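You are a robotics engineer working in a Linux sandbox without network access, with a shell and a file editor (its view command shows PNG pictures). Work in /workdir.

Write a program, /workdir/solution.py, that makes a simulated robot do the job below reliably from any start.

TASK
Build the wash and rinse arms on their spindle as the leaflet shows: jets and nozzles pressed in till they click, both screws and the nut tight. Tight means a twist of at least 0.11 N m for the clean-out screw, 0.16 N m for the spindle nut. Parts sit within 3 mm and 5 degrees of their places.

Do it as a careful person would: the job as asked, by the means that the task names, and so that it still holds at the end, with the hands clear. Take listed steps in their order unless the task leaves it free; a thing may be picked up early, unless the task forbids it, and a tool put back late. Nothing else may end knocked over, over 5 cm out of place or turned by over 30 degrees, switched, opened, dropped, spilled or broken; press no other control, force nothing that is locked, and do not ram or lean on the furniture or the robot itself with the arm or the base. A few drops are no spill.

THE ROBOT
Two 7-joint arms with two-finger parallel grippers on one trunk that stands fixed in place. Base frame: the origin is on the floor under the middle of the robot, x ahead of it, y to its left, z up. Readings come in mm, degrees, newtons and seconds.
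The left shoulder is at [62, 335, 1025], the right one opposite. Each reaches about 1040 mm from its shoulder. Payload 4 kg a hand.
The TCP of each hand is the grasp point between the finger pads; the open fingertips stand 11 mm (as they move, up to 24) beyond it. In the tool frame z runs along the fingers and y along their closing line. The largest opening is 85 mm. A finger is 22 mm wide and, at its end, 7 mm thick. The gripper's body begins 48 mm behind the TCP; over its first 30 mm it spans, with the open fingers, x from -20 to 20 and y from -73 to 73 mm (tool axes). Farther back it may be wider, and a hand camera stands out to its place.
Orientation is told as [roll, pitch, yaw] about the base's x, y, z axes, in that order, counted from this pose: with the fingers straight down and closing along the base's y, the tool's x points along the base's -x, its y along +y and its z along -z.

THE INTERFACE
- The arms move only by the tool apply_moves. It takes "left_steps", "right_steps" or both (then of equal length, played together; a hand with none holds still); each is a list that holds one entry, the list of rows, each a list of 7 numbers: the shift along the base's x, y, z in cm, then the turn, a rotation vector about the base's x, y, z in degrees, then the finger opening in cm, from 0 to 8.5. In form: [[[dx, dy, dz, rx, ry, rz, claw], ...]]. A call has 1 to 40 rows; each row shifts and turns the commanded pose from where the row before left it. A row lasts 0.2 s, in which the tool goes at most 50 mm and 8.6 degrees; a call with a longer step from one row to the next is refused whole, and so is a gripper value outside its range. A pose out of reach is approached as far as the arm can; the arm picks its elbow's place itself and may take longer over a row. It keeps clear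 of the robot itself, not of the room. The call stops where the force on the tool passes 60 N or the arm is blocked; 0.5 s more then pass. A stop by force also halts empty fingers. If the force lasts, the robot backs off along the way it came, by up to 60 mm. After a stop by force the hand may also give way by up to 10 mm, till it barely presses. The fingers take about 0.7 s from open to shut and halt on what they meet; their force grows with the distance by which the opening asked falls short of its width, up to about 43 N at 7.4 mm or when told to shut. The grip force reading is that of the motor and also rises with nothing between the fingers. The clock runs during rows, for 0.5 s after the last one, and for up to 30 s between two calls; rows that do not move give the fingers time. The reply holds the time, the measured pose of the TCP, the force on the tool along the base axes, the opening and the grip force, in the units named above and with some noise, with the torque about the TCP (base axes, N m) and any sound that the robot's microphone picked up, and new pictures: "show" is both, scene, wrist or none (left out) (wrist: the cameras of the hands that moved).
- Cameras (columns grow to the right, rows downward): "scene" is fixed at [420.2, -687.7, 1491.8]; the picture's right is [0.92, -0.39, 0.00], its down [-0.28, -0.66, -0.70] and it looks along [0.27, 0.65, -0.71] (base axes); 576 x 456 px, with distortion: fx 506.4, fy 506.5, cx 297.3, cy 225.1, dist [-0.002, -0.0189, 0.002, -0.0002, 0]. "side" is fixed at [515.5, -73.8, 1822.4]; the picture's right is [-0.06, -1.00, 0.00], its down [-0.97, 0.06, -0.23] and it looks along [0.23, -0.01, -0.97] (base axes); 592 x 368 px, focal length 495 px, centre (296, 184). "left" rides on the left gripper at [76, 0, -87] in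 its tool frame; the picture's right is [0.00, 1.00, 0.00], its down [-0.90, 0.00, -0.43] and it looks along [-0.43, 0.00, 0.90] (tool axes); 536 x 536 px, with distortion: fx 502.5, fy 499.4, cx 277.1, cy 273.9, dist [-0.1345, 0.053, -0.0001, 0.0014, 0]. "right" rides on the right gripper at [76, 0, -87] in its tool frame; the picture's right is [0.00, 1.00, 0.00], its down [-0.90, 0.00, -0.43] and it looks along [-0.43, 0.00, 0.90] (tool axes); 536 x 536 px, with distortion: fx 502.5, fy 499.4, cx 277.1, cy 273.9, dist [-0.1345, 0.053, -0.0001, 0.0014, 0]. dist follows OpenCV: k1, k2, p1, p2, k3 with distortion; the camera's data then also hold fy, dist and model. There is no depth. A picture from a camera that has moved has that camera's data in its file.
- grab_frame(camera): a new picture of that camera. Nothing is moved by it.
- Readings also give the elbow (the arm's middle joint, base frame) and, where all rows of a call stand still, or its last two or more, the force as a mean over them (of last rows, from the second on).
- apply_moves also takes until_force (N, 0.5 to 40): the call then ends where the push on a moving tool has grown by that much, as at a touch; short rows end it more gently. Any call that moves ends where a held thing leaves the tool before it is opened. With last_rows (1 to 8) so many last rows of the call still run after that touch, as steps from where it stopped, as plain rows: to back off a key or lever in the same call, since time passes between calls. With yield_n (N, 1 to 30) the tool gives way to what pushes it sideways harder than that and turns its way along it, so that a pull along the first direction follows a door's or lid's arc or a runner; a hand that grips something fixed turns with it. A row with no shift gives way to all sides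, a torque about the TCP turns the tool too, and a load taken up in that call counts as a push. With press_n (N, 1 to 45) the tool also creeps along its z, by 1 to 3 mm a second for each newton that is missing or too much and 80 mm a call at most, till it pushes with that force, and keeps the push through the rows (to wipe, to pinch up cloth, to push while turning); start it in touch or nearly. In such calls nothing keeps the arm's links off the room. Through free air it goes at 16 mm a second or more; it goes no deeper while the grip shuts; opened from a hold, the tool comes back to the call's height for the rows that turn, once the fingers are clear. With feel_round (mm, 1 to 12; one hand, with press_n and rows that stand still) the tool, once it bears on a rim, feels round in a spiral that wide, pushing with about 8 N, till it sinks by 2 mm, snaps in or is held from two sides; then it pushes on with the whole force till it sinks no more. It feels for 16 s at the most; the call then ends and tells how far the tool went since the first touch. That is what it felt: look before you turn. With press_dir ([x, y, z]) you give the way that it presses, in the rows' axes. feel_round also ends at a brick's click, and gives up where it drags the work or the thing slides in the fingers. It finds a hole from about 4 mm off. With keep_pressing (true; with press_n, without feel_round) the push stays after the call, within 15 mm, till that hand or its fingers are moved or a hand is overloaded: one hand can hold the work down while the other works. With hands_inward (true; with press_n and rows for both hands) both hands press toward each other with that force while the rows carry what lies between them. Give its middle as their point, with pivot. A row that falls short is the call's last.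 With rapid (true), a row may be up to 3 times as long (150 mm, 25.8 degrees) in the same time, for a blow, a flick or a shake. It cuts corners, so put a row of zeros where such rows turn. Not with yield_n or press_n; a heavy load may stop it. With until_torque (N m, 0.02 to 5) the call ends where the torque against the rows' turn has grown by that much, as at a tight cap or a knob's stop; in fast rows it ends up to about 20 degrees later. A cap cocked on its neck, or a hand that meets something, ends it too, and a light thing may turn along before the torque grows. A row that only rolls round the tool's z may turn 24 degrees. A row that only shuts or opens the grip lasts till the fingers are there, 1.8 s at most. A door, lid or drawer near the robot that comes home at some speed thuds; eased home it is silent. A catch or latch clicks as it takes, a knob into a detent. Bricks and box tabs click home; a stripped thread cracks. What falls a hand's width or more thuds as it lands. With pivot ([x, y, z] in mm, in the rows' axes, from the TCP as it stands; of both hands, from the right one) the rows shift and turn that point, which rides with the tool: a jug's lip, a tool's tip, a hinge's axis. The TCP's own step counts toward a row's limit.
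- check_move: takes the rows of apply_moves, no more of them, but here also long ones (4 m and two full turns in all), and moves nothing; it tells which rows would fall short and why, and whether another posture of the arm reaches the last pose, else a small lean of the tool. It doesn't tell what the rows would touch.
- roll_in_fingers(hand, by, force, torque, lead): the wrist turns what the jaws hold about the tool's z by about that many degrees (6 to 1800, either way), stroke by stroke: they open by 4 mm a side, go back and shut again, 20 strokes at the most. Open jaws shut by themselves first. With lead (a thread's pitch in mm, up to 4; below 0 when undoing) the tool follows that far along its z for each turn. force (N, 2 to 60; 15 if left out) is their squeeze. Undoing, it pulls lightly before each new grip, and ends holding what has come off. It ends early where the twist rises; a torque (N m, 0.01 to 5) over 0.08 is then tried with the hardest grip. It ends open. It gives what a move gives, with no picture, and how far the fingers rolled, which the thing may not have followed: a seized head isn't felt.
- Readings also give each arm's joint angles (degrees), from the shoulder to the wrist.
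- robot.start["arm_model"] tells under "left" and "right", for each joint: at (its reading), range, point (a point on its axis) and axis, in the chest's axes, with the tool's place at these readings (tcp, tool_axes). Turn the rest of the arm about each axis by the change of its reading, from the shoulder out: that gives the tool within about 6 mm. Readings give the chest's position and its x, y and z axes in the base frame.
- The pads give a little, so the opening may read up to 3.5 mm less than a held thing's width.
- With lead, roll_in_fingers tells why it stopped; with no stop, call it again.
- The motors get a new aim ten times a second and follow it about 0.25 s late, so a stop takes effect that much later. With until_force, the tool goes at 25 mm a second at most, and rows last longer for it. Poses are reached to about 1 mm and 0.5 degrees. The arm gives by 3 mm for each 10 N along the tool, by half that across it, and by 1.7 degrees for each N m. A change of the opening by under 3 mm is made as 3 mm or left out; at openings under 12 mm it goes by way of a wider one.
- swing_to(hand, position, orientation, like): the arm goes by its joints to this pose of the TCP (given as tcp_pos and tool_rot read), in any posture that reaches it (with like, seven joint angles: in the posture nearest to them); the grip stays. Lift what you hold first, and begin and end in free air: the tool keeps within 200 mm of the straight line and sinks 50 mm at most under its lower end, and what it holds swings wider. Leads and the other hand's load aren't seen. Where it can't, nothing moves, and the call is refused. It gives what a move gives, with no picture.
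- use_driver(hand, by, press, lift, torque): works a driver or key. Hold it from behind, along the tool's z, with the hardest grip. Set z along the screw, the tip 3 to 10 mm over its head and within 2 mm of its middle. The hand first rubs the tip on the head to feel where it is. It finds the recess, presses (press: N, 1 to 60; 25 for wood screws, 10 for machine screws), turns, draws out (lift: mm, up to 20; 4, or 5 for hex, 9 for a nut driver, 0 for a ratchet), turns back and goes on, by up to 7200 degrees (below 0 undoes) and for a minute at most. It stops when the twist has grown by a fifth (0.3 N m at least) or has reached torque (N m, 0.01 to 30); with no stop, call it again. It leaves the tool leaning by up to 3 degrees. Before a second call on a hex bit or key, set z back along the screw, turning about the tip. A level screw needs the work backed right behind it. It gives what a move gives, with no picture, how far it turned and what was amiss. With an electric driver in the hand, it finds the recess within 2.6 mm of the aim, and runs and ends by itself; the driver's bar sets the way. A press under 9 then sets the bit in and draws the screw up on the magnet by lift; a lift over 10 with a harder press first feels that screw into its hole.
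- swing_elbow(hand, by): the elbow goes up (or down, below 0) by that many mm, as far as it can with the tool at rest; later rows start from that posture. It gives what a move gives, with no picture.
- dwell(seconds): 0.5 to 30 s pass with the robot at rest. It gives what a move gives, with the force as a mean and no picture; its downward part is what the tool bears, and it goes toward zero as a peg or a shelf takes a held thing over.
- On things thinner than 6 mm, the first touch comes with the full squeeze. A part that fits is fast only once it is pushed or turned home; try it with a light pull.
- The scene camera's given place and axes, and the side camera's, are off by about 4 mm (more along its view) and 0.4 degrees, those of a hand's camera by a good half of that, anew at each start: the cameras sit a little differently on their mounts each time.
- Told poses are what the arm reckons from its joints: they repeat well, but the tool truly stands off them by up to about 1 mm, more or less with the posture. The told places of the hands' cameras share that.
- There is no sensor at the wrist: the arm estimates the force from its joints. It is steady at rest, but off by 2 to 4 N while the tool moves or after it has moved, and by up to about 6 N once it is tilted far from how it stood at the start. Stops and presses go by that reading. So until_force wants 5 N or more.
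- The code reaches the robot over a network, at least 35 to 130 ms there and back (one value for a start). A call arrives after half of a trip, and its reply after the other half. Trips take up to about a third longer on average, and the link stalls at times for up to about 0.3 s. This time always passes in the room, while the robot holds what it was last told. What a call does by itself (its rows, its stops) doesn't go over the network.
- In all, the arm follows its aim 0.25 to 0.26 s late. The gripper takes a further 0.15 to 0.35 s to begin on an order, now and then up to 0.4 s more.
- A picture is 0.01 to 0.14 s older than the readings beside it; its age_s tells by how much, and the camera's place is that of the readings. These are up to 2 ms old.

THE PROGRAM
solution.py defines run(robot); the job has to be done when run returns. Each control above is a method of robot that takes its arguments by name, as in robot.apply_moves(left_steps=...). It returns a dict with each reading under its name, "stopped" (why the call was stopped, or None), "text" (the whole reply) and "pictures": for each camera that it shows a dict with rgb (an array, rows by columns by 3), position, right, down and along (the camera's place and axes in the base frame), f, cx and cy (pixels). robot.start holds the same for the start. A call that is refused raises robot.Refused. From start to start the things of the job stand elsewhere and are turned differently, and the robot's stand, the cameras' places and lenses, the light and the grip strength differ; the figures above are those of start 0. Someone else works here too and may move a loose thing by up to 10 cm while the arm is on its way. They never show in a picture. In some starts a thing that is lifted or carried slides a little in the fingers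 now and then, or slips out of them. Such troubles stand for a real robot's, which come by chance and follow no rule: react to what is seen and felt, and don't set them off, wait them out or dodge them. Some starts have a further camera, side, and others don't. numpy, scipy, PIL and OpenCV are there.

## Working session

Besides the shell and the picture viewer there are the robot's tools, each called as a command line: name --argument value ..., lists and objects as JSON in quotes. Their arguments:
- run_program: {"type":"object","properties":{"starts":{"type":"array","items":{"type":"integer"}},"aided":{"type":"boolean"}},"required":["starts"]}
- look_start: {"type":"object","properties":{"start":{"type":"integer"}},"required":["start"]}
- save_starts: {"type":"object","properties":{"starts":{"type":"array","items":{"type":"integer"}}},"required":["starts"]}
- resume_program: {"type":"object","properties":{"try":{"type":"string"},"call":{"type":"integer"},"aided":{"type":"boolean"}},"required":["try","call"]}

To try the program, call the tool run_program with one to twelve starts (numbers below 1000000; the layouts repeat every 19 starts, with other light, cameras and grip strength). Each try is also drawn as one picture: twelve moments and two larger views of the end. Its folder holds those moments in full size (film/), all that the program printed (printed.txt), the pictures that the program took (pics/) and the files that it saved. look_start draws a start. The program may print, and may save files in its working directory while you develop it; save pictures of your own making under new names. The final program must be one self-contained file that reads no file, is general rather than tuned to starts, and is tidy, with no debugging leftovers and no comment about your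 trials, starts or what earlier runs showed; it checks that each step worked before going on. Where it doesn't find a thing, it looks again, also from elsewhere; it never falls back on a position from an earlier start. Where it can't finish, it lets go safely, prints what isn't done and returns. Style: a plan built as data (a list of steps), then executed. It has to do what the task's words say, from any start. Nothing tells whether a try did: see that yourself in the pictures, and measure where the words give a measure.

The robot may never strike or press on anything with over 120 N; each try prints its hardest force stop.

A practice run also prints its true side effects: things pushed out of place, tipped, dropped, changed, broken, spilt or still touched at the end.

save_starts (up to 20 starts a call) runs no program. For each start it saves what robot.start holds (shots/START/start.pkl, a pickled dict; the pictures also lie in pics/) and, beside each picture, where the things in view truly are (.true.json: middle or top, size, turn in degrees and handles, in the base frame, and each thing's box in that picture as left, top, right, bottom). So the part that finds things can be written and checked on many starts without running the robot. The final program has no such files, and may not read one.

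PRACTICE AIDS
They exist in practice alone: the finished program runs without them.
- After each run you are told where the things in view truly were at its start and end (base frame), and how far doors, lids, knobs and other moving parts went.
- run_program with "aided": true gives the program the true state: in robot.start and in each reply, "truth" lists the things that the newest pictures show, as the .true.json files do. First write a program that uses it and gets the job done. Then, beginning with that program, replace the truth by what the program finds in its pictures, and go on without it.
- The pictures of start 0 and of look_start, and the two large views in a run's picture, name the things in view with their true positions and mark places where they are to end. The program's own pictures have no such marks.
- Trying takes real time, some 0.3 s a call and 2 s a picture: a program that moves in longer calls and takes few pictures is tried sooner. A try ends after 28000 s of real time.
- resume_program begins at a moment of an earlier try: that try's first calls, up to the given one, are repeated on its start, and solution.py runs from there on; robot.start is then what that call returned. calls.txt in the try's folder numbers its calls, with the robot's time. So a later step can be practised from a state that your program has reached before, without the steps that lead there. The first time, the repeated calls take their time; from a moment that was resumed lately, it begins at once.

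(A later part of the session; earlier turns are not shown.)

```bash
cd /workdir && cat src/parts.py && cat src/motion.py
```

```text
# ---------------------------------------------------------------- the kit

def bar_marks(length, width, z, hub, holes):
    """Edge marks of an arm's bar along x, with its holes given as (radius, diameter)."""
    marks = []
    for end in (-1, 1):
        marks += [line([end * (hub / 2 + 6), side * width / 2, z], [end * (length / 2 - 3), side * width / 2, z], [0, 1, 0], 16)
                  for side in (-1, 1)]
        marks += [line([end * length / 2, -width / 3, z], [end * length / 2, width / 3, z], [1, 0, 0], 4)]
        marks += [circle(diameter, z, end * radius, 8) for radius, diameter in holes]
    return np.vstack(marks)


def plate_marks(length, width, z):
    marks = []
    for side in (-1, 1):
        marks += [line([16 - length / 2, side * width / 2, z], [length / 2 - 16, side * width / 2, z], [0, 1, 0], 30),
                  line([side * length / 2, 16 - width / 2, z], [side * length / 2, width / 2 - 16, z], [1, 0, 0], 22)]
    return np.vstack(marks)


class Part:
    """One kind of part. Depths count down from its top.

    top: the height of its top where it lies ready; seated: the same once it is fitted.
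    rims: (diameter, depth) of the round edges that show from above; face: diameters at which its tint shows,
    on at least this share of the points; clear: the least score of a find.
    grip: how deep the fingers take it; tilt: how far the hand leans meanwhile.
    profile: (depth, diameter) at the corners of its side; bore: the same for its hole's mouth.
    free: how deep it goes into its hole unpressed; by doubt short of that the hand feels round, by leeway it starts anew.
    An axis points from the top to the foot, and such places count from the middle of the head.
    """

    def __init__(self, name, tint, diameter, height, top, seated, rims, face, grip=0.0, tilt=35,
                 share=0.6, clear=0.33, outline=None, profile=None, bore=(0, 0), **more):
        self.name, self.tint, self.diameter, self.height, self.top, self.seated = name, tint, diameter, height, top, seated
        self.rims = np.vstack([circle(size, -depth) for size, depth in rims])
        self.face = np.vstack([circle(size, count=10)[:, :3] for size in face])
        self.grip, self.tilt, self.share, self.clear, self.outline = grip, tilt, share, clear, outline
        self.marks = self.rims if outline is None else np.vstack([self.rims, outline])
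        self.profile, self.bore = np.array(profile or [(0, diameter), (height, diameter)], float), bore
        self.middle = self.profile[self.profile[:, 1] == diameter, 0].mean()
        self.two_sided = profile is None and bore[0] == 0
        self.blob = 0.15 if self.two_sided else 0.3
        self.contrast = {'brass': 1.0, 'black': 0.1, 'pale': 0.1}.get(tint, 0.4)
        self.__dict__.update(more)

    def depth(self, axis):
        """How far its lowest point lies under the middle of its head."""
        return float(np.max((self.middle - self.profile[:, 0]) * axis[2] + self.profile[:, 1] / 2 * np.hypot(*axis[:2])))

    def contains(self, axis, points):
        along = points @ axis
        radius = np.linalg.norm(points - along[..., None] * axis, axis=-1)
        inside = radius < np.interp(along + self.middle, self.profile[:, 0], self.profile[:, 1] / 2, 0, 0) - 0.05
        return inside & (radius > self.two_sided * self.bore[1] / 2)

    def sketch(self, axis, toward):
        """Marks on the edges that show to an eye in that direction."""
        side = unit(np.cross(axis, toward + 1e-4))
        points, tangents = [], []
        for depth, diameter in [*self.profile, self.bore]:
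            angles = np.linspace(0, 2 * np.pi, int(30 * diameter / self.diameter), endpoint=False)[:, None]
            outward = np.cos(angles) * side + np.sin(angles) * np.cross(axis, side)
            points.append(axis * (depth - self.middle) + outward * diameter / 2)
            tangents.append(np.cross(axis, outward))
        depths = np.arange(1, self.height, self.diameter / 12)[:, None]
        for way in (-0.5, 0.5):
            points.append(axis * (depths - self.middle) + way * side * np.interp(depths, *self.profile.T))
            tangents.append(axis + 0 * depths)
        points, tangents = np.vstack(points), np.vstack(tangents)
        hidden = self.contains(axis, points[:, None] + np.outer([0.5, 1.5, 3, 5, 8, 12, 17], toward)).any(axis=1)
        return np.hstack([points, unit(np.cross(tangents, toward))])[~hidden]

    def shadow(self, axis, toward):
        """Points that fill its outline for an eye in that direction."""
        steps = np.arange(-12, 13) * self.diameter / 10
        side = unit(np.cross(toward, [0, 1, 0]))
        points = grid(steps, steps) @ np.array([side, np.cross(toward, side), toward])
        return points[self.contains(axis, points[:, None] + np.outer(steps, toward)).any(axis=1)]


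TABLE, MAT = 740, 748
SPINDLE_TIP = 900
TIP_MARKS = np.vstack([circle(8), circle(9.8, -1), circle(13.4, -16), circle(16, -17)])

STAND = Part('spindle stand', 'pale', 52, 46, 786, 786, [(52, 0), (64, 30)], [100], clear=0.27,
             outline=plate_marks(178, 128, -36))
THRUST_WASHER = Part('thrust washer', 'red', 42, 9, 757, 795, [(41.8, 0), (19, 0)], [30], grip=7.5, bore=(0, 19))
BUSH = Part('bearing bush', 'brass', 24, 34, 782, 829, [(23.6, 0.5), (17.6, 1)], [21], grip=20, share=0.3, bore=(0, 17.6))
SPACER = Part('arm spacer', 'black', 28, 22, 770, 851, [(27.8, 0), (18.8, 0)], [23.5], grip=16, bore=(0, 18.8))
TOP_WASHER = Part('top washer', 'green', 30, 8, 756, 883, [(29.6, 0), (19, 0)], [24.5], grip=6.5, bore=(0, 19))
NUT = Part('spindle nut', 'pale', 34, 21, 769, 905, [(32.6, 0.4)], [8, 18, 28], grip=12, share=0.9,
           profile=[(0, 32), (1, 34), (13, 34), (13, 21.5), (21, 21.5)], bore=(21, 12), pitch=1.5, thread=9)
WASH_ARM = Part('wash arm', 'pale', 44, 33, 781, 828, [(43.8, 0), (27.4, 0)], [36], grip=13, skew=25, bar=823, breadth=30, dip=0.065,
                outline=bar_marks(280, 30, -5, 44, [(44, 11), (72, 11), (100, 11), (126, 16)]))
RINSE_ARM = Part('rinse arm', 'pale', 32, 24, 772, 875, [(31.6, 0), (16.6, 1.5)], [26], grip=16, skew=15, bar=872, breadth=18, dip=0.015,
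                 outline=bar_marks(250, 18, -3, 32, [(58, 8), (112, 8)]))
SCREW = Part('clean-out screw', 'black', 26, 33, 781, 843, [(24, 0), (26, 1.5)], [8, 18], grip=14, tilt=15, share=0.9, clear=0.2,
             profile=[(0, 24), (1.5, 26), (24, 26), (24, 14), (32, 14), (33, 12)],
             arm=WASH_ARM, free=7, doubt=1, leeway=1.5, hole=np.vstack([circle(16.5), circle(14.5, -1)]), pitch=2.0)
JET = Part('wash jet', 'blue', 16, 21, 769, 834, [(3.2, 0), (12, 0), (16, 2)], [8, 13], grip=9.5, tilt=25, clear=0.27,
           profile=[(0, 12), (2, 16), (13, 16), (13, 9), (19.5, 9), (21, 6.5)], bore=(0, 3.2),
           arm=WASH_ARM, free=9, doubt=3.5, leeway=6.5, hole=np.vstack([circle(11.5), circle(9.5, -1)]))
NOZZLE = Part('rinse nozzle', 'brass', 14, 20, 768, 884, [(3.2, 0), (10, 0), (13.8, 3)], [7, 12], grip=10.5, tilt=20, share=0.15,
              profile=[(0, 10), (2.5, 14), (14, 14), (14, 6), (19, 6), (20, 4.5)], bore=(0, 3.2),
              arm=RINSE_ARM, free=2, doubt=-9, leeway=3.5, hole=np.vstack([circle(8.5), circle(7.3, -0.6)]))

KITS = {'left': (THRUST_WASHER, BUSH, WASH_ARM, SPACER, RINSE_ARM, TOP_WASHER, NUT), 'right': (SCREW, JET, NOZZLE)}


# ---------------------------------------------------------------- standing a part up

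def at_rest(part, middle, axis, floor):
    """A measured pose, made exact if it shows the part standing or lying on the floor."""
    exact = lean(bearing(axis), 90 * round(np.degrees(np.arccos(-axis[2])) / 90))[:, 2]
    if axis @ exact > 0.98 and abs(middle[2] - part.depth(exact) - floor) < 3.5:
        middle, axis = at_height(middle, floor + part.depth(exact)), exact
    return middle, -axis if part.two_sided and axis @ [-0.1, 0, 1] > 0 else axis


def regrips(hand, part, middle, axis, floor, posts):
    """The ways to take a part across its head and set it down upright or, failing that, on its side.

    Each is (cost, TCP place, tool axes, the hand's tilt at setting down, the part's tilt then).
    """
    end, points, found = finger_end(part.diameter), hand_points(part.diameter), []
    holds = grid(np.arange(-9, 9.1, 0.5), [0], end - np.arange(-2, 7.1, 0.5))
    head = np.linspace(-1, 1, 9) * (part.middle - part.profile[part.profile[:, 1] == part.diameter, 0].min())
    posts = posts[(np.linalg.norm(posts[:, :2] - middle[:2], axis=1) < 4 * (posts[:, 2] - TABLE)) | (posts[:, 2] > 800)]

    def above(rot, height):
        """For which holds the hand stays off a floor this far under the middle of the head."""
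        return height + (points @ rot[2]).min() - holds @ rot[2] > 0.6

    for azimuth, tilt in grid(bearing(axis) + np.arange(0, 360, 15), np.arange(5, 65, 5))[:, :2]:
        z = lean(azimuth, tilt)[:, 2]
        across = unit(np.cross(axis, z) + 1e-3 * heading(azimuth + 90))
        for y in (across, -across) if abs(across[2]) < 0.3 else ():
            rot = np.column_stack([np.cross(y, z), y, z])
            places, slant = middle - holds @ rot.T, np.degrees(np.arctan2(axis @ rot[:, 0], axis @ z))
            touch = holds[:, None] + np.outer(head, axis @ rot)
            bite = np.clip(np.minimum(11 - np.abs(touch[..., 0]), end - touch[..., 2]), 0, 6).mean(axis=1)
            fine = (bite > 1.2) & (rot[2, 0] > -0.66) & above(rot, middle[2] - floor) & hand.reaches(places, rot)
            for goal in (0, 90, -90, 115, -115):
                after = wrap(goal - slant)
                picks = np.flatnonzero(fine & above(lean(0, after), part.depth(lean(0, goal)[:, 2])))
                if len(picks) and -40 <= after <= 62:
                    picks = picks[np.argsort(-bite[picks])][::len(picks) // 16 + 1]
                    costs = (2 * np.maximum(3 - clearance(places[picks, None] + points @ rot.T, posts), 0) + 8 / bite[picks]
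                             + 15 * abs(y[2]) + abs(goal) / 9 + max(-after, 0) / 20 + (1 - rot[0, 0]) / 2)
                    found.append((costs.min(), places[picks[costs.argmin()]], rot, after, goal))
    return found

"""Build the wash and rinse arms on their spindle.

The left hand stacks the rings, the arms and the nut; the right hand fits the screws, jets and nozzles and turns
the arms to where it needs them. Everything is located in the hands' cameras. PLAN, at the end, lists the steps.
Lengths are in mm, angles in degrees, forces in newtons and torques in N m.
"""
import contextlib

import cv2
import numpy as np
from scipy.spatial.transform import Rotation

UP = np.array([0.0, 0.0, 1.0])
FINGERS_DOWN = np.diag([-1.0, 1.0, -1.0])
EASY_POSTURE = [0, 30, 0, 90, 0, 30, 0]
WRIST = 309.5          # from the TCP back to the wrist
SHORTEST_SPAN, LONGEST_SPAN = 280, 720     # from the shoulder to the wrist
CAMERA = np.array([76.0, 0, -87])
ATTEMPTS = 6
CRUISE = 990           # with the TCP this high, hand and load clear the spindle


class Trouble(Exception):
    """A step did not work out, and may be tried again."""


class Moved(Trouble):
    """The stand, or something on it, is not where it was last seen."""


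class Lost(Trouble):
    """A loose part is neither in the fingers nor standing ready."""

    def __init__(self, hand, part, what):
        super().__init__(f'the {part.name} {what}')
        hand.part = None
        if part.outline is None and not hand.astray:
            hand.astray = part


class Failure(Exception):
    """A step did not work out, and another attempt would not help."""


# ---------------------------------------------------------------- geometry

def heading(angle):
    """The level unit vector at this angle (degrees) from the base's x."""
    return np.array([np.cos(np.radians(angle)), np.sin(np.radians(angle)), 0.0])


def unit(vectors):
    return vectors / np.maximum(np.linalg.norm(vectors, axis=-1, keepdims=True), 1e-9)


def grid(xs, ys, zs=(0.0,)):
    return np.stack(np.meshgrid(xs, ys, zs), axis=-1).reshape(-1, 3)


def bearing(vector):
    return float(np.degrees(np.arctan2(vector[1], vector[0])))


def wrap(angle, period=360.0):
    return (angle + period / 2) % period - period / 2


def at_height(point, z):
    return np.array([point[0], point[1], z], float)


def gap(a, b):
    """The level distance of two points."""
    return float(np.hypot(a[0] - b[0], a[1] - b[1]))


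def lean(azimuth, tilt):
    """Tool axes with the fingers pointing down and, by tilt, toward azimuth; the camera rides on that side."""
    sin, cos = np.sin(np.radians(tilt)), np.cos(np.radians(tilt))
    x = heading(azimuth) * cos + UP * sin
    z = heading(azimuth) * sin - UP * cos
    return np.column_stack([x, np.cross(z, x), z])


def finger_end(width):
    """How far the fingertips stand beyond the TCP at this opening."""
    return float(np.interp(width, [0, 15, 24, 30, 44, 60, 72, 85], [24.3, 24.7, 24.5, 24.0, 22.4, 19.1, 15.8, 11.1]))


def toe(rot, width):
    """From the TCP to the lowest place between the fingertips, in the base's axes."""
    return rot @ np.array([-11.0 if rot[2, 0] > 0.05 else 0.0, 0.0, finger_end(width)])


def hand_points(width):
    """Points on a hand that opens to 4 mm a side over this width, up to its wrist, in the tool's axes."""
    end = finger_end(width)
    fingers = [grid([-half, 0, half], np.outer([-1, 1], [width / 2 + 1, width / 2 + 4 + thick]).ravel(), [end - back])
               for back, half, thick in ((0, 10, 7), (1.5, 11, 7), (10, 11, 8), (22, 11, 10), (35, 14, 17), (50, 18, 30))]
    return np.vstack([*fingers, grid([-20, 20], [-60, -30, 0, 30, 60], [-48, -78]), grid([-42, 0, 42], [-42, 0, 42], [-100, -150, -210]),
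                      grid([-60, 0, 60], [-60, 0, 60], [-260, -310, -360]), CAMERA + grid([-24, 24], [-24, 0, 24], [-24, 12])])


def clearance(points, posts):
    """How far each set of points stays clear of posts, which are rows of x, y, top and radius."""
    aside = np.linalg.norm(points[..., None, :2] - posts[:, :2], axis=-1) - posts[:, 3]
    return np.maximum(aside, points[..., None, 2] - posts[:, 2]).min(axis=(-2, -1))


# ---------------------------------------------------------------- the hands

class Hand:
    """One arm: moves through waypoints, keeps track of the commanded pose and of what it holds."""

    def __init__(self, robot, side):
        self.robot, self.side = robot, side
        self.shoulder = np.array(robot.start['chest position']) + [62, 335 if side == 'left' else -335, 0]
        self.clicked = False
        self.part, self.hold = None, np.zeros(3)    # what it holds, and where that part's top is in the tool's axes
        self.read(robot.start)
        self.aim, self.aim_rot = self.pos, self.rot
        self.opening = self.width
        self.camera_shift = np.zeros(3)
        self.origin = self.pos, self.rot            # where it took the last part, and in which pose
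        self.others, self.seats = [], []            # where more of that kind stand, and where parts have stood
        self.astray, self.ready = None, None        # a part that got away, and its top's place once it stands again

    def read(self, reply):
        self.reply = reply
        self.pos = np.array(reply[self.side + '_tcp_pos'], float)
        turn = Rotation.from_euler('xyz', reply[self.side + '_tool_rot'], degrees=True)
        self.rot = turn.as_matrix() @ FINGERS_DOWN
        self.force = np.array(reply[self.side + '_ft_force'], float)
        self.width = reply[self.side + '_grip_width']
        self.stopped = reply.get('stopped')
        self.short = 'out of reach' in reply['text']
        self.listen(reply)
        if self.part and 'left the tool' in (self.stopped or ''):
            self.aim, self.aim_rot = self.pos, self.rot
            raise Lost(self, self.part, 'has slipped out of the fingers')

    def listen(self, reply):
        self.clicked |= any('snap' in line or 'click' in line for line in reply['text'].splitlines() if 'heard' in line)

    def call(self, control, **arguments):
        """Use one of the robot's own routines; it leaves the commanded pose where the tool is."""
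        self.read(getattr(self.robot, control)(hand=self.side, **arguments))
        self.aim, self.aim_rot = self.pos, self.rot

    def swing(self, pos, rot):
        angles = Rotation.from_matrix(rot @ FINGERS_DOWN).as_euler('xyz', degrees=True)
        self.call('swing_to', position=pos.tolist(), orientation=angles.tolist(), like=EASY_POSTURE)

    def steps(self, rows):
        claw = float(np.clip(self.opening, 0, 85)) / 10
        return {self.side + '_steps': [[[*(float(v) / 10 for v in row[:3]), *(float(v) for v in row[3:]), claw] for row in rows]]}

    def play(self, rows, **options):
        self.read(self.robot.apply_moves(**self.steps(rows), **options))

    def get_over(self, pos, rot):
        """Swing to high over a pose. True if the arm can come down to it from there."""
        if not self.reaches(pos, rot):
            return False
        try:
            self.swing(self.within_reach(at_height(pos, CRUISE), rot), rot)
        except self.robot.Refused as refusal:
            log('REFUSED', refusal)  #D
            return False
        text = self.robot.check_move(**self.steps([[*(pos + UP * 60 - self.aim), 0, 0, 0], [0, 0, -60, 0, 0, 0]]))['text']
        log('CHECK', self.reply[self.side + '_joint angles'], text[:300].replace('\n', '|'))  #D
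        return 'every row is in reach' in text

    def move(self, *legs, opening=None, **options):
        """Go through legs of (TCP place, tool axes or None, mm a row). True if it came to the end."""
        if opening is not None:
            self.opening = opening
        rows, pos, rot = [], self.aim, self.aim_rot
        for goal, goal_rot, step in legs:
            goal_rot = rot if goal_rot is None else goal_rot
            shift, turn = goal - pos, Rotation.from_matrix(goal_rot @ rot.T).as_rotvec(degrees=True)
            count = int(max(1, np.ceil(np.linalg.norm(shift) / step), np.ceil(np.linalg.norm(turn) / 8.4)))
            rows += [np.concatenate([shift, turn]) / count] * count
            pos, rot = goal, goal_rot
        rows = rows or [np.zeros(6)]
        while rows:
            batch, rows = rows[:40], rows[40:]
            self.play(batch, **options)
            if self.stopped or self.short:
                self.aim, self.aim_rot = self.pos, self.rot
                return False
        loaded = np.abs(self.force).max() > 7
        if np.linalg.norm(self.pos - pos) > 2.5 and not loaded:     # the arm may still be on its way
            self.play([np.zeros(6)])
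        miss = self.pos - pos
        twist = Rotation.from_matrix(self.rot @ rot.T).as_rotvec()
        trust = 0.0 if loaded else 0.3 if np.linalg.norm(miss) < 2.5 else 1.0
        self.aim, self.aim_rot = pos + trust * miss, Rotation.from_rotvec(trust * twist).as_matrix() @ rot
        return True

    def go(self, *legs, opening=None):
        """The same through free air, where a stop is a trouble."""
        if not self.move(*legs, opening=opening):
            raise Trouble(f'the {self.side} hand did not get through ({self.stopped or "out of reach"})')

    def span(self, pos, rot):
        """The distance from the shoulder to the wrist in this pose."""
        return np.linalg.norm(pos - rot[:, 2] * WRIST - self.shoulder, axis=-1)

    def reaches(self, pos, rot):
        return (self.span(pos, rot) > SHORTEST_SPAN) & (self.span(pos, rot) < LONGEST_SPAN)

    def within_reach(self, pos, rot):
        """This place, shifted toward the shoulder or away from it as far as need be."""
        while not self.reaches(pos, rot):
            pos = pos + 4 * np.sign(500 - self.span(pos, rot)) * heading(bearing(pos - rot[:, 2] * WRIST - self.shoulder))
        return pos

    def travel(self, pos, rot, opening=None, height=CRUISE):
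        """Go up, across at a height that clears what is on the way, and down."""
        if opening not in (None, self.opening) and self.aim[2] < 830:
            self.go((at_height(self.aim, 850), None, 25))
        legs = []
        if gap(self.aim, pos) > 60:
            if self.aim[2] < height:
                legs.append((self.within_reach(at_height(self.aim, height), self.aim_rot), None, 40))
            legs.append((self.within_reach(at_height(pos, max(pos[2], height)), rot), rot, 45))
        self.go(*legs, (pos, rot, 35), opening=opening)

    def rise(self):
        if self.aim[2] < CRUISE - 5:
            self.go((self.aim + UP * min(50, CRUISE - self.aim[2]), None, 25), (self.within_reach(at_height(self.aim, CRUISE), self.aim_rot), None, 35))

    def settle(self, pos, rot, tolerance):
        """Go to a pose and mend what is left of the miss."""
        self.go((pos, rot, 6))
        for _ in range(3):
            if gap(self.pos, pos) <= tolerance:
                break
            self.aim = self.aim + 0.5 * (self.pos - self.aim)
            self.go((pos, rot, 6))

    def look(self):
        """Take a picture, after a still row that brings the hand to rest and gives its pose."""
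        self.move()
        reply = self.robot.grab_frame(camera=self.side)
        self.listen(reply)
        return View(reply['pictures'][self.side], self)

    def held_top(self):
        """Where the middle of the held part's top is."""
        return self.pos + self.rot @ self.hold

    def carrying(self, top, rot=None):
        """The TCP's place that has the held part's top there."""
        return top - (self.aim_rot if rot is None else rot) @ self.hold
```

```bash
cd /workdir && sed -n 1,400p src/job.py
```

```text
# ---------------------------------------------------------------- the job

class Job:
    """The steps of the work, and what is known of the things on the table."""

    def __init__(self, robot):
        self.robot = robot
        self.left, self.right = Hand(robot, 'left'), Hand(robot, 'right')
        self.rest = {self.left: np.array([590.0, 245, 1050]), self.right: np.array([600.0, -345, 1030])}
        self.spindle, self.plate = None, None
        self.angles = {}        # for each arm on the spindle, where its first half points
        self.steadied = False   # whether the left hand holds the rinse arm on the spindle
        self.tried = []         # the grips that have failed on a part that got away
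        self.shortfall = 0.0    # how much farther to push an arm, after pushes that did not reach it
        self.spot = None        # once a screw, jet or nozzle stands in its hole, where its top belongs

    # ---- looking about

    def wake(self):
        """Bring both hands over their mats and find how each camera sits, from the fingers in its picture."""
        for hand in (self.right, self.left):
            hand.swing(self.rest[hand], lean(0, 35))
            shifts = []
            for offset in ([25, 0, -20], [0, 0, 0]):
                hand.go((self.rest[hand] + offset, lean(0, 35), 40), opening=85)
                self.robot.tag = 'calib'  #D
                view = hand.look()
                place, _, score = view.fit(turned(pad_marks(85.2), view.rot), view.tcp, reach=8, rise=9, step=1.0, hide=False)
                if score < 0.4:
                    raise Trouble(f'the {hand.side} camera does not show its fingers')
                shifts.append((view.tcp - place) @ view.rot)
            hand.camera_shift = hand.camera_shift + np.mean(shifts, axis=0)
            log('calib', np.round(shifts, 2), score)  #D

    def park(self, hand):
        if hand is self.left and self.steadied:
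            self.steadied = False
            self.let_go(hand, 60)
        if np.linalg.norm(hand.aim - self.rest[hand]) > 5:
            hand.travel(self.rest[hand], lean(0, 35), opening=None if hand.part else 85)

    def other(self, hand):
        return self.left if hand is self.right else self.right

    def overlook(self, hand, place, height, azimuth, tilt=35):
        """Take a picture from this height with the place in its middle."""
        rot = lean(azimuth, tilt)
        along = rot @ [-0.43, 0, 0.9]
        pos = place + along * (height - place[2]) / along[2] - rot @ CAMERA
        hand.travel(hand.within_reach(pos, rot), rot, opening=None if hand.part else 85)
        return hand.look()

    def find_stand(self):
        hand = self.right
        self.park(self.other(hand))
        middle = np.array([735.0, -75, STAND.top]) if self.spindle is None else at_height(self.spindle, STAND.top)
        self.robot.tag = 'stand'  #D
        for offset in ([0, 0, 0], [-90, 0, 0], [80, 0, 0], [0, 90, 0], [0, -90, 0]):
            view = self.overlook(hand, middle + offset, 1130, bearing(middle - hand.shoulder))
            found = view.search(STAND, STAND.top, on_mat=False)
            if self.angles and not found:       # the arms may hide its boss
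                found = [view.fit(STAND.outline, middle, self.plate, reach=6, swing=4, step=1.0)]
            log('stand', found[:2])  #D
            if found and found[0][2] >= STAND.clear:
                self.spindle, plate, _ = found[0]
                for arm in self.angles:
                    self.angles[arm] += wrap(plate - self.plate, 180)
                self.plate = plate
                self.sight_arms(view)
                return
        raise Trouble('the stand is not to be seen')

    def sight_spindle(self, view):
        """Measure the spindle's place anew in a close picture."""
        place, angle, score = view.fit(STAND.marks, at_height(self.spindle, STAND.top), self.plate, reach=6, swing=3, step=1.0)
        tip, _, tip_score = view.fit(TIP_MARKS, at_height(self.spindle, SPINDLE_TIP), reach=4.5, step=0.4, hide=False)
        log('spindle', place.round(1), round(angle, 1), round(score, 2), tip.round(2), round(tip_score, 2))  #D
        if tip_score < 0.3 or score < 0.15:
            raise Moved('the stand is not where it was')
        self.spindle = tip

    def sight_plate(self, view):
        """See that the stand is still there."""
        place, angle, score = view.fit(STAND.outline, at_height(self.spindle, STAND.top), self.plate, reach=6, swing=4, step=1.0)
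        log('plate', place.round(1), round(angle, 1), round(score, 2))  #D
        if score < STAND.clear:
            raise Moved('the stand is not where it was')
        self.plate = angle

    def sight_arm(self, view, arm):
        """Note where an arm on the spindle points."""
        _, angle, score = view.fit(arm.outline, at_height(self.spindle, arm.seated), self.angles[arm], reach=3, swing=90, step=1.2)
        log('arm', arm.name, round(angle, 1), round(score, 2), 'expected', round(self.angles[arm], 1))  #D
        self.robot.show(arm.name, 'stand')  #D
        if score < 0.25:
            raise Moved(f'the {arm.name} is not to be seen on the spindle')
        self.angles[arm] += wrap(angle - self.angles[arm], 180)

    def sight_arms(self, view):
        """Note where the arms point. The wash arm cannot be measured while the rinse arm lies over it."""
        for arm in reversed(self.angles):
            if all(abs(wrap(self.angles[arm] - angle, 180)) > 15 for upper, angle in self.angles.items() if upper.bar > arm.bar):
                self.sight_arm(view, arm)

    def survey(self):
        """Look at the stand from above and note where its arms point."""
        self.park(self.left)
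        self.robot.tag = 'arm'  #D
        view = self.overlook(self.right, at_height(self.spindle, 850), 1150, bearing(self.spindle - self.right.shoulder))
        self.sight_plate(view)
        self.sight_arms(view)

    def find(self, hand, part):
        """Look over the hand's mat for a part of this kind. Gives its top's place and its angle."""
        self.robot.tag = 'survey'  #D
        if hand.ready is not None:
            place, hand.ready = hand.ready, None
            return place, 0.0
        for offset in ([0, 0, 0], [50, -45, -30], [-40, 45, 0]):
            hand.travel(self.rest[hand] + offset, lean(0, 35), opening=85)
            found = hand.look().search(part, part.top, on_mat=True)
            log('find', part.name, [(p[:2].round(1).tolist(), round(a), round(s, 2)) for p, a, s in found])  #D
            hand.others = [place for place, _, _ in found[1:]]
            if found:
                return found[0][:2]
        raise Lost(hand, part, 'is not on its mat')

    # ---- taking and holding

    def take(self, hand, part):
        """Pick a part off its mat, unless the hand has it already."""
        if hand.part is part:
            return
        place, angle = self.find(hand, part)
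        azimuth = 0.0
        if part.outline is not None:
            azimuth = min((wrap(angle + turn) for turn in (part.skew, -part.skew, 180 + part.skew, 180 - part.skew)),
                          key=lambda turn: hand.span(place, lean(turn, part.tilt)))
        rot = lean(azimuth, part.tilt)
        hand.origin = place, rot
        hand.travel(at_height(place, 797) - toe(rot, part.diameter), rot, opening=part.diameter + 10)
        self.robot.tag = 'near'  #D
        view = hand.look()
        place, angle, score = view.fit(part.marks, place, angle, reach=5, swing=0 if part.outline is None else 2, step=0.5)
        log('near', place.round(2), round(angle, 1), round(score, 2), view.tinted(part.tint, place + part.face).mean())  #D
        self.robot.show(part.name, near=place)  #D
        if score < part.clear * 0.8 or view.tinted(part.tint, place + part.face).mean() < part.share / 2:
            raise Lost(hand, part, 'is not where it was seen')
        if place[2] == part.top:
            hand.seats.append([*place[:2], MAT + 8, min(part.diameter / 2, 11)])
        self.grasp(hand, part, place, place - UP * part.grip - heading(azimuth) * 1.5 - toe(rot, part.diameter), rot, part.grip + 4)
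        self.check_hold(hand)

    def grasp(self, hand, part, point, pos, rot, height):
        """Come down to this pose, gently from that height on, shut the fingers on the part at the point and lift it."""
        hand.go((pos + UP * height, rot, 15))
        if not hand.move((pos, rot, 4), until_force=9) and hand.pos[2] > pos[2] + 2:
            hand.go((hand.pos + UP * 40, None, 20))
            raise Lost(hand, part, 'does not go between the fingers')
        hand.part, hand.hold, hand.origin = part, (point - hand.pos) @ hand.rot * [1, 0, 1], (point, rot)
        hand.go(opening=0)
        hand.go((pos + UP * 14, rot, 4), (pos + UP * 45, rot, 16))
        self.check_width(hand)

    def check_width(self, hand):
        if abs(hand.width + 0.6 - hand.part.diameter) > 2.5:
            part = hand.part
            self.put_back(hand)
            raise Lost(hand, part, 'does not sit in the fingers')

    def check_hold(self, hand, view=None):
        """See that the part is still in the fingers, and how it sits there."""
        part = hand.part
        self.check_width(hand)
        self.robot.tag = 'held'  #D
        view = view or hand.look()
        top, _, score = view.fit(part.rims, hand.held_top(), reach=3, step=0.4)
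        slid, _, slid_score = view.fit(part.rims, hand.held_top(), reach=4.8, rise=6, step=0.6)
        log('slid', (slid - top).round(1), round(slid_score - score, 2))  #D
        if slid_score > score + 0.08:
            top, score = slid, slid_score
        log('held', part.name, 'shift', ((top - hand.held_top()) @ spin(bearing(hand.rot[:, 0]))).round(2), round(score, 2), top.round(1))  #D
        self.robot.show(part.name, near=top)  #D
        if score >= part.clear * 0.7:
            hand.hold = (top - hand.pos) @ hand.rot

    def let_go(self, hand, rise, wider=10):
        hand.part = None
        hand.go(opening=hand.width + wider)
        hand.go((hand.aim + UP * 12, None, 6), (hand.aim + UP * rise, None, 25))

    def put_back(self, hand):
        """Set what the hand holds down where it was taken."""
        if hand.part and hand.width > 5:
            place, rot = hand.origin
            hand.travel(hand.carrying(place + UP * 40, rot), rot)
            self.lower(hand, place[2], 4)
        self.let_go(hand, 40)

    # ---- a part that got away

    def recover(self, hand, part):
        """Find a part that got away, and handle it till it stands upright to be taken as usual."""
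        if hand.part:
            self.put_back(hand)
        for _ in range(4):
            hand.rise()
            hand.swing(self.rest[hand], lean(0, 35))
            self.park(self.other(hand))
            middle, axis, floor, posts = self.hunt(hand, part)
            if axis[2] < -0.988:
                hand.astray, hand.ready = None, middle - axis * part.middle
                return
            if gap(middle, self.spindle) < 190:
                for arm in reversed(self.angles):
                    self.turn(arm, bearing(middle - self.spindle) + 90, 30, 180)
            self.regrip(hand, part, middle, axis, floor, posts)
        raise Trouble(f'the {part.name} does not stand up')

    def built(self):
        """The spindle and the arms on it, as posts."""
        return [[*self.spindle[:2], NUT.seated + 3, 30]] + [[*(self.spindle + heading(angle) * radius)[:2], arm.seated + 15, 22]
                                                        for arm, angle in self.angles.items() for radius in range(-126, 127, 21)]

    def hunt(self, hand, part):
        """Look for a part, farther and farther from where it last was.

        Gives the middle of its head, its axis, the height of the floor under it and the low things round it as posts.
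        """
        last, seen = at_height(hand.origin[0], MAT), []
        known = [(place - UP * part.height / 3, part.diameter / 2 + 5) for place in hand.others]
        known += [(np.array([x, y, top - 25]), radius + 15) for x, y, top, radius in self.built()] + [(at_height(self.spindle, 790), 45)]
        centres = sorted(grid([640, 800], self.rest[hand][1] + np.array([-230, 0, 230]), [MAT]), key=lambda centre: gap(centre, last))
        for centre in [last, *centres]:
            self.robot.tag = 'hunt'  #D
            view = self.overlook(hand, centre, 1130, bearing(centre - hand.shoulder))
            for place in sorted(view.blobs(part, known), key=lambda place: gap(place, last)):
                if not 525 < place[0] < 940 or any(gap(place, other) < 12 for other in seen):
                    continue
                seen.append(place)
                azimuth = bearing(place - hand.shoulder)
                self.robot.tag = 'examine'  #D
                views = [self.overlook(hand, place + spin(azimuth) @ offset, 1060, azimuth) for offset in ([17, 105, 0], [-100, 0, 0], [17, -105, 0])]
                middle, axis, score = locate(views, part, place)
                log('locate', part.name, place.round(), middle.round(1), axis.round(2), round(score, 2))  #D
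                self.robot.show(part.name, near=middle)  #D
                if score > 0.32:
                    around = at_height(middle, MAT) + grid(*[np.arange(-32, 33, 4)] * 2)
                    mat = around[views[1].tinted('purple', around)]
                    on_mat = np.linalg.norm(mat - middle, axis=1).min(initial=99) < 20 and gap(mat.mean(axis=0), middle) < 13
                    floor = MAT if on_mat or middle[2] - part.depth(axis) > MAT - 2 else TABLE
                    hand.origin = middle, hand.rot
                    return *at_rest(part, middle, axis, floor), floor, [[*point, 3] for point in mat if floor == TABLE]
        raise Trouble(f'the {part.name} is not to be found')

    def surroundings(self, hand, stray):
        """Look over the hand's mat. Gives what stands there as posts, and a bare spot on the table."""
        self.park(hand)
        self.robot.tag = 'around'  #D
        view = hand.look()
        posts = hand.seats + self.built()
        for part in KITS[hand.side]:
            posts += [[*place, part.diameter / 2] for place, _, _ in view.search(part, part.top, on_mat=True) if gap(place, stray) > 14]
        places = grid(np.arange(570, 800, 10), self.rest[hand][1] + np.arange(-200, 201, 10), [TABLE])
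        discs = places[:, None] + np.vstack([circle(size, count=16)[:, :3] for size in (20, 50, 80)])
        bare = (view.in_sight(discs) & view.tinted('pale', discs)).mean(axis=1)
        return posts, places[np.argmax(bare - np.linalg.norm(places - self.rest[hand], axis=1) / 2000)]

    def regrip(self, hand, part, middle, axis, floor, low):
        """Take a part as it lies and set it down on the bare table, upright if one turn of the hand can do that."""
        posts, spot = self.surroundings(hand, middle)
        posts = np.array(posts + low)
        shapes = [(part, middle, axis, 0)]
        if abs(axis[2]) < 0.1:      # a lying part can be taken end to end as well, like a disc on its edge
            disc = Part(part.name, part.tint, part.height, 4, 0, 0, [(part.height, 0)], [0])
            shapes.append((disc, middle + axis * (part.height / 2 - part.middle), np.cross(UP, axis), 4))
        ways = sorted(((cost + extra, shape, point, *way) for shape, point, direction, extra in shapes
                       for cost, *way in regrips(hand, shape, point, direction, floor, posts)), key=lambda way: way[0])
        log('ways', len(ways), spot, [(round(w[0], 1), w[1].diameter, round(bearing(w[4][:, 2])), round(np.degrees(np.arccos(-w[4][2, 2])) * np.sign(w[4][2, 0])), round(w[5]), w[6]) for w in ways[:5]])  #D
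        for _, part, middle, pos, rot, tilt, goal in ways[:60]:
            if not any(gap(pos - rot[:, 2] * 100, other) < 12 for other in self.tried) and hand.get_over(pos, rot):
                break
        else:
            self.tried = []
            raise Trouble(f'the {part.name} lies where the fingers cannot take it')
        self.tried.append(pos - rot[:, 2] * 100)
        hand.go((pos + UP * 60, rot, 35), opening=part.diameter + 8)
        log('hold', ((middle - pos) @ rot).round(1))  #D
        self.grasp(hand, part, middle, pos, rot, 30)
        self.robot.tag = 'regrip'; self.robot.grab_frame(camera=hand.side); self.robot.show(part.name, near=middle)  #D
        hand.rise()
        rest = spot + UP * part.depth(lean(0, goal)[:, 2])
        for turn in (0, 30, -30, 60, -60, 90, -90) + (120, -120, 150, -150, 180) * (goal == 0):
            rot = lean(turn + 180 * (goal < 0), tilt)
            pos = hand.carrying(rest, rot)
            if clearance(pos + hand_points(part.diameter) @ rot.T, posts) > 8 and hand.get_over(pos, rot):
                hand.origin, self.tried = (rest, rot), []
                hand.go((pos + UP * 12, rot, 30))
                self.check_width(hand)
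                log('set down', turn, tilt, goal, self.lower(hand, rest[2] - 4, 1.5, limit=5))  #D
                return self.let_go(hand, 30)
        raise Trouble(f'the hand finds no way to set the {part.name} down')

    # ---- rings and arms

    def over_spindle(self, hand, aside=0.0):
        """Bring the held part right over the spindle's tip. A closed one is held aside for the look."""
        part = hand.part
        self.park(self.other(hand))
        azimuth = bearing(self.spindle - hand.shoulder)
        rot = lean(azimuth, part.tilt)
        for _ in range(4):
            expected = at_height(self.spindle, SPINDLE_TIP + 12 + part.height)
            hand.travel(hand.carrying(expected - heading(azimuth) * aside, rot), rot)
            self.robot.tag = 'tip'  #D
            view = hand.look()
            self.check_hold(hand, view)
            self.sight_spindle(view)
            if gap(self.spindle, hand.held_top() + heading(azimuth) * aside) < 2:
                hand.settle(hand.carrying(at_height(self.spindle, SPINDLE_TIP + 4 + part.height), rot), rot, 0.5)
                return
        raise Trouble(f'the {part.name} does not come over the spindle')

    def lower(self, hand, z, step, limit=8):
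        """Lower the held part till its top is at height z or it bears on something. Gives how far it is short."""
        for _ in range(6):
            before = hand.held_top()[2]
            arrived = hand.move((hand.aim + UP * (z - before), None, step), until_force=limit)
            if arrived or hand.held_top()[2] > before - 1 or hand.held_top()[2] < z + 2.5:
                break
        return hand.held_top()[2] - z

    def feel_in(self, hand, radius, force=6):
        """Feel round with the held part till it drops into its place."""
        hand.play([np.zeros(6)] * 3, press_n=force, press_dir=[0, 0, -1], feel_round=radius)
        hand.aim, hand.aim_rot, hand.stopped = hand.pos, hand.rot, None

    def ease_over(self, hand, edge):
        """Lower the held part slowly past an edge at this height. Where it touches, lift it and try a little aside."""
        self.lower(hand, edge + hand.part.height + 7, 5)
        over, rot = hand.pos, hand.aim_rot
        for aside in [np.zeros(3), *(heading(angle) * radius for radius in (1.6, 3.0) for angle in range(0, 360, 60))]:
            hand.settle(over + aside, rot, 0.3)
            passed = hand.move((hand.aim - UP * 16, None, 1), until_force=5)
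            log('ease', aside.round(1), passed, round(hand.held_top()[2] - hand.part.height - edge, 1), hand.force)  #D
            if passed or hand.pos[2] < over[2] - 13:
                return True
            hand.move((at_height(hand.aim, over[2]), None, 4))
        return False

    def slide_down(self, hand):
        """Lower the held part along the spindle. True once it is on its seat."""
        part = hand.part
        if part is WASH_ARM and not self.ease_over(hand, BUSH.seated):
            return False
        for _ in range(3):
            short = self.lower(hand, part.seated - 1.5, 5) - 1.5
            log('lowered', round(short, 1))  #D
            if short < 4.5:
                return True
            self.feel_in(hand, 3)
        return False

    def stack(self, part):
        """Slide a ring or an arm down the spindle."""
        hand = self.left
        self.take(hand, part)
        self.over_spindle(hand)
        if not self.slide_down(hand):
            hand.go((at_height(hand.aim, CRUISE - 20), None, 15))
            raise Trouble(f'the {part.name} does not go down the spindle')
        self.let_go(hand, 955 - hand.aim[2])

    def see_stacked(self, part):
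        """See that a ring or an arm lies on its seat."""
        self.robot.tag = 'placed'  #D
        seat = at_height(self.spindle, part.seated)
        view = self.overlook(self.left, seat, 1130, bearing(self.spindle - self.left.shoulder))
        self.robot.show(part.name, 'stand')  #D
        self.sight_plate(view)
        if part.outline is not None:
            self.angles[part] = self.working_angle(part)
            self.sight_arm(view, part)
        elif view.fit(part.rims, seat, reach=2)[2] < 0.28:
            raise Trouble(f'the {part.name} is not to be seen on its seat')
        log('seen', part.name, view.fit(part.rims, seat, reach=2)[2])  #D

    # ---- turning the arms

    def working_angle(self, arm):
        """Where a half of this arm points while the right hand fills its holes."""
        return bearing(self.right.shoulder - self.spindle) if arm is WASH_ARM else -62.0

    def least_tilt(self, hand, places, azimuth):
        """The most upright pose in which the shut fingertips reach all these places."""
        for tilt in range(10, 50, 5):
            rot = lean(azimuth, tilt)
            if all(hand.span(place - toe(rot, 0), rot) < LONGEST_SPAN - 8 for place in places):
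                break
```

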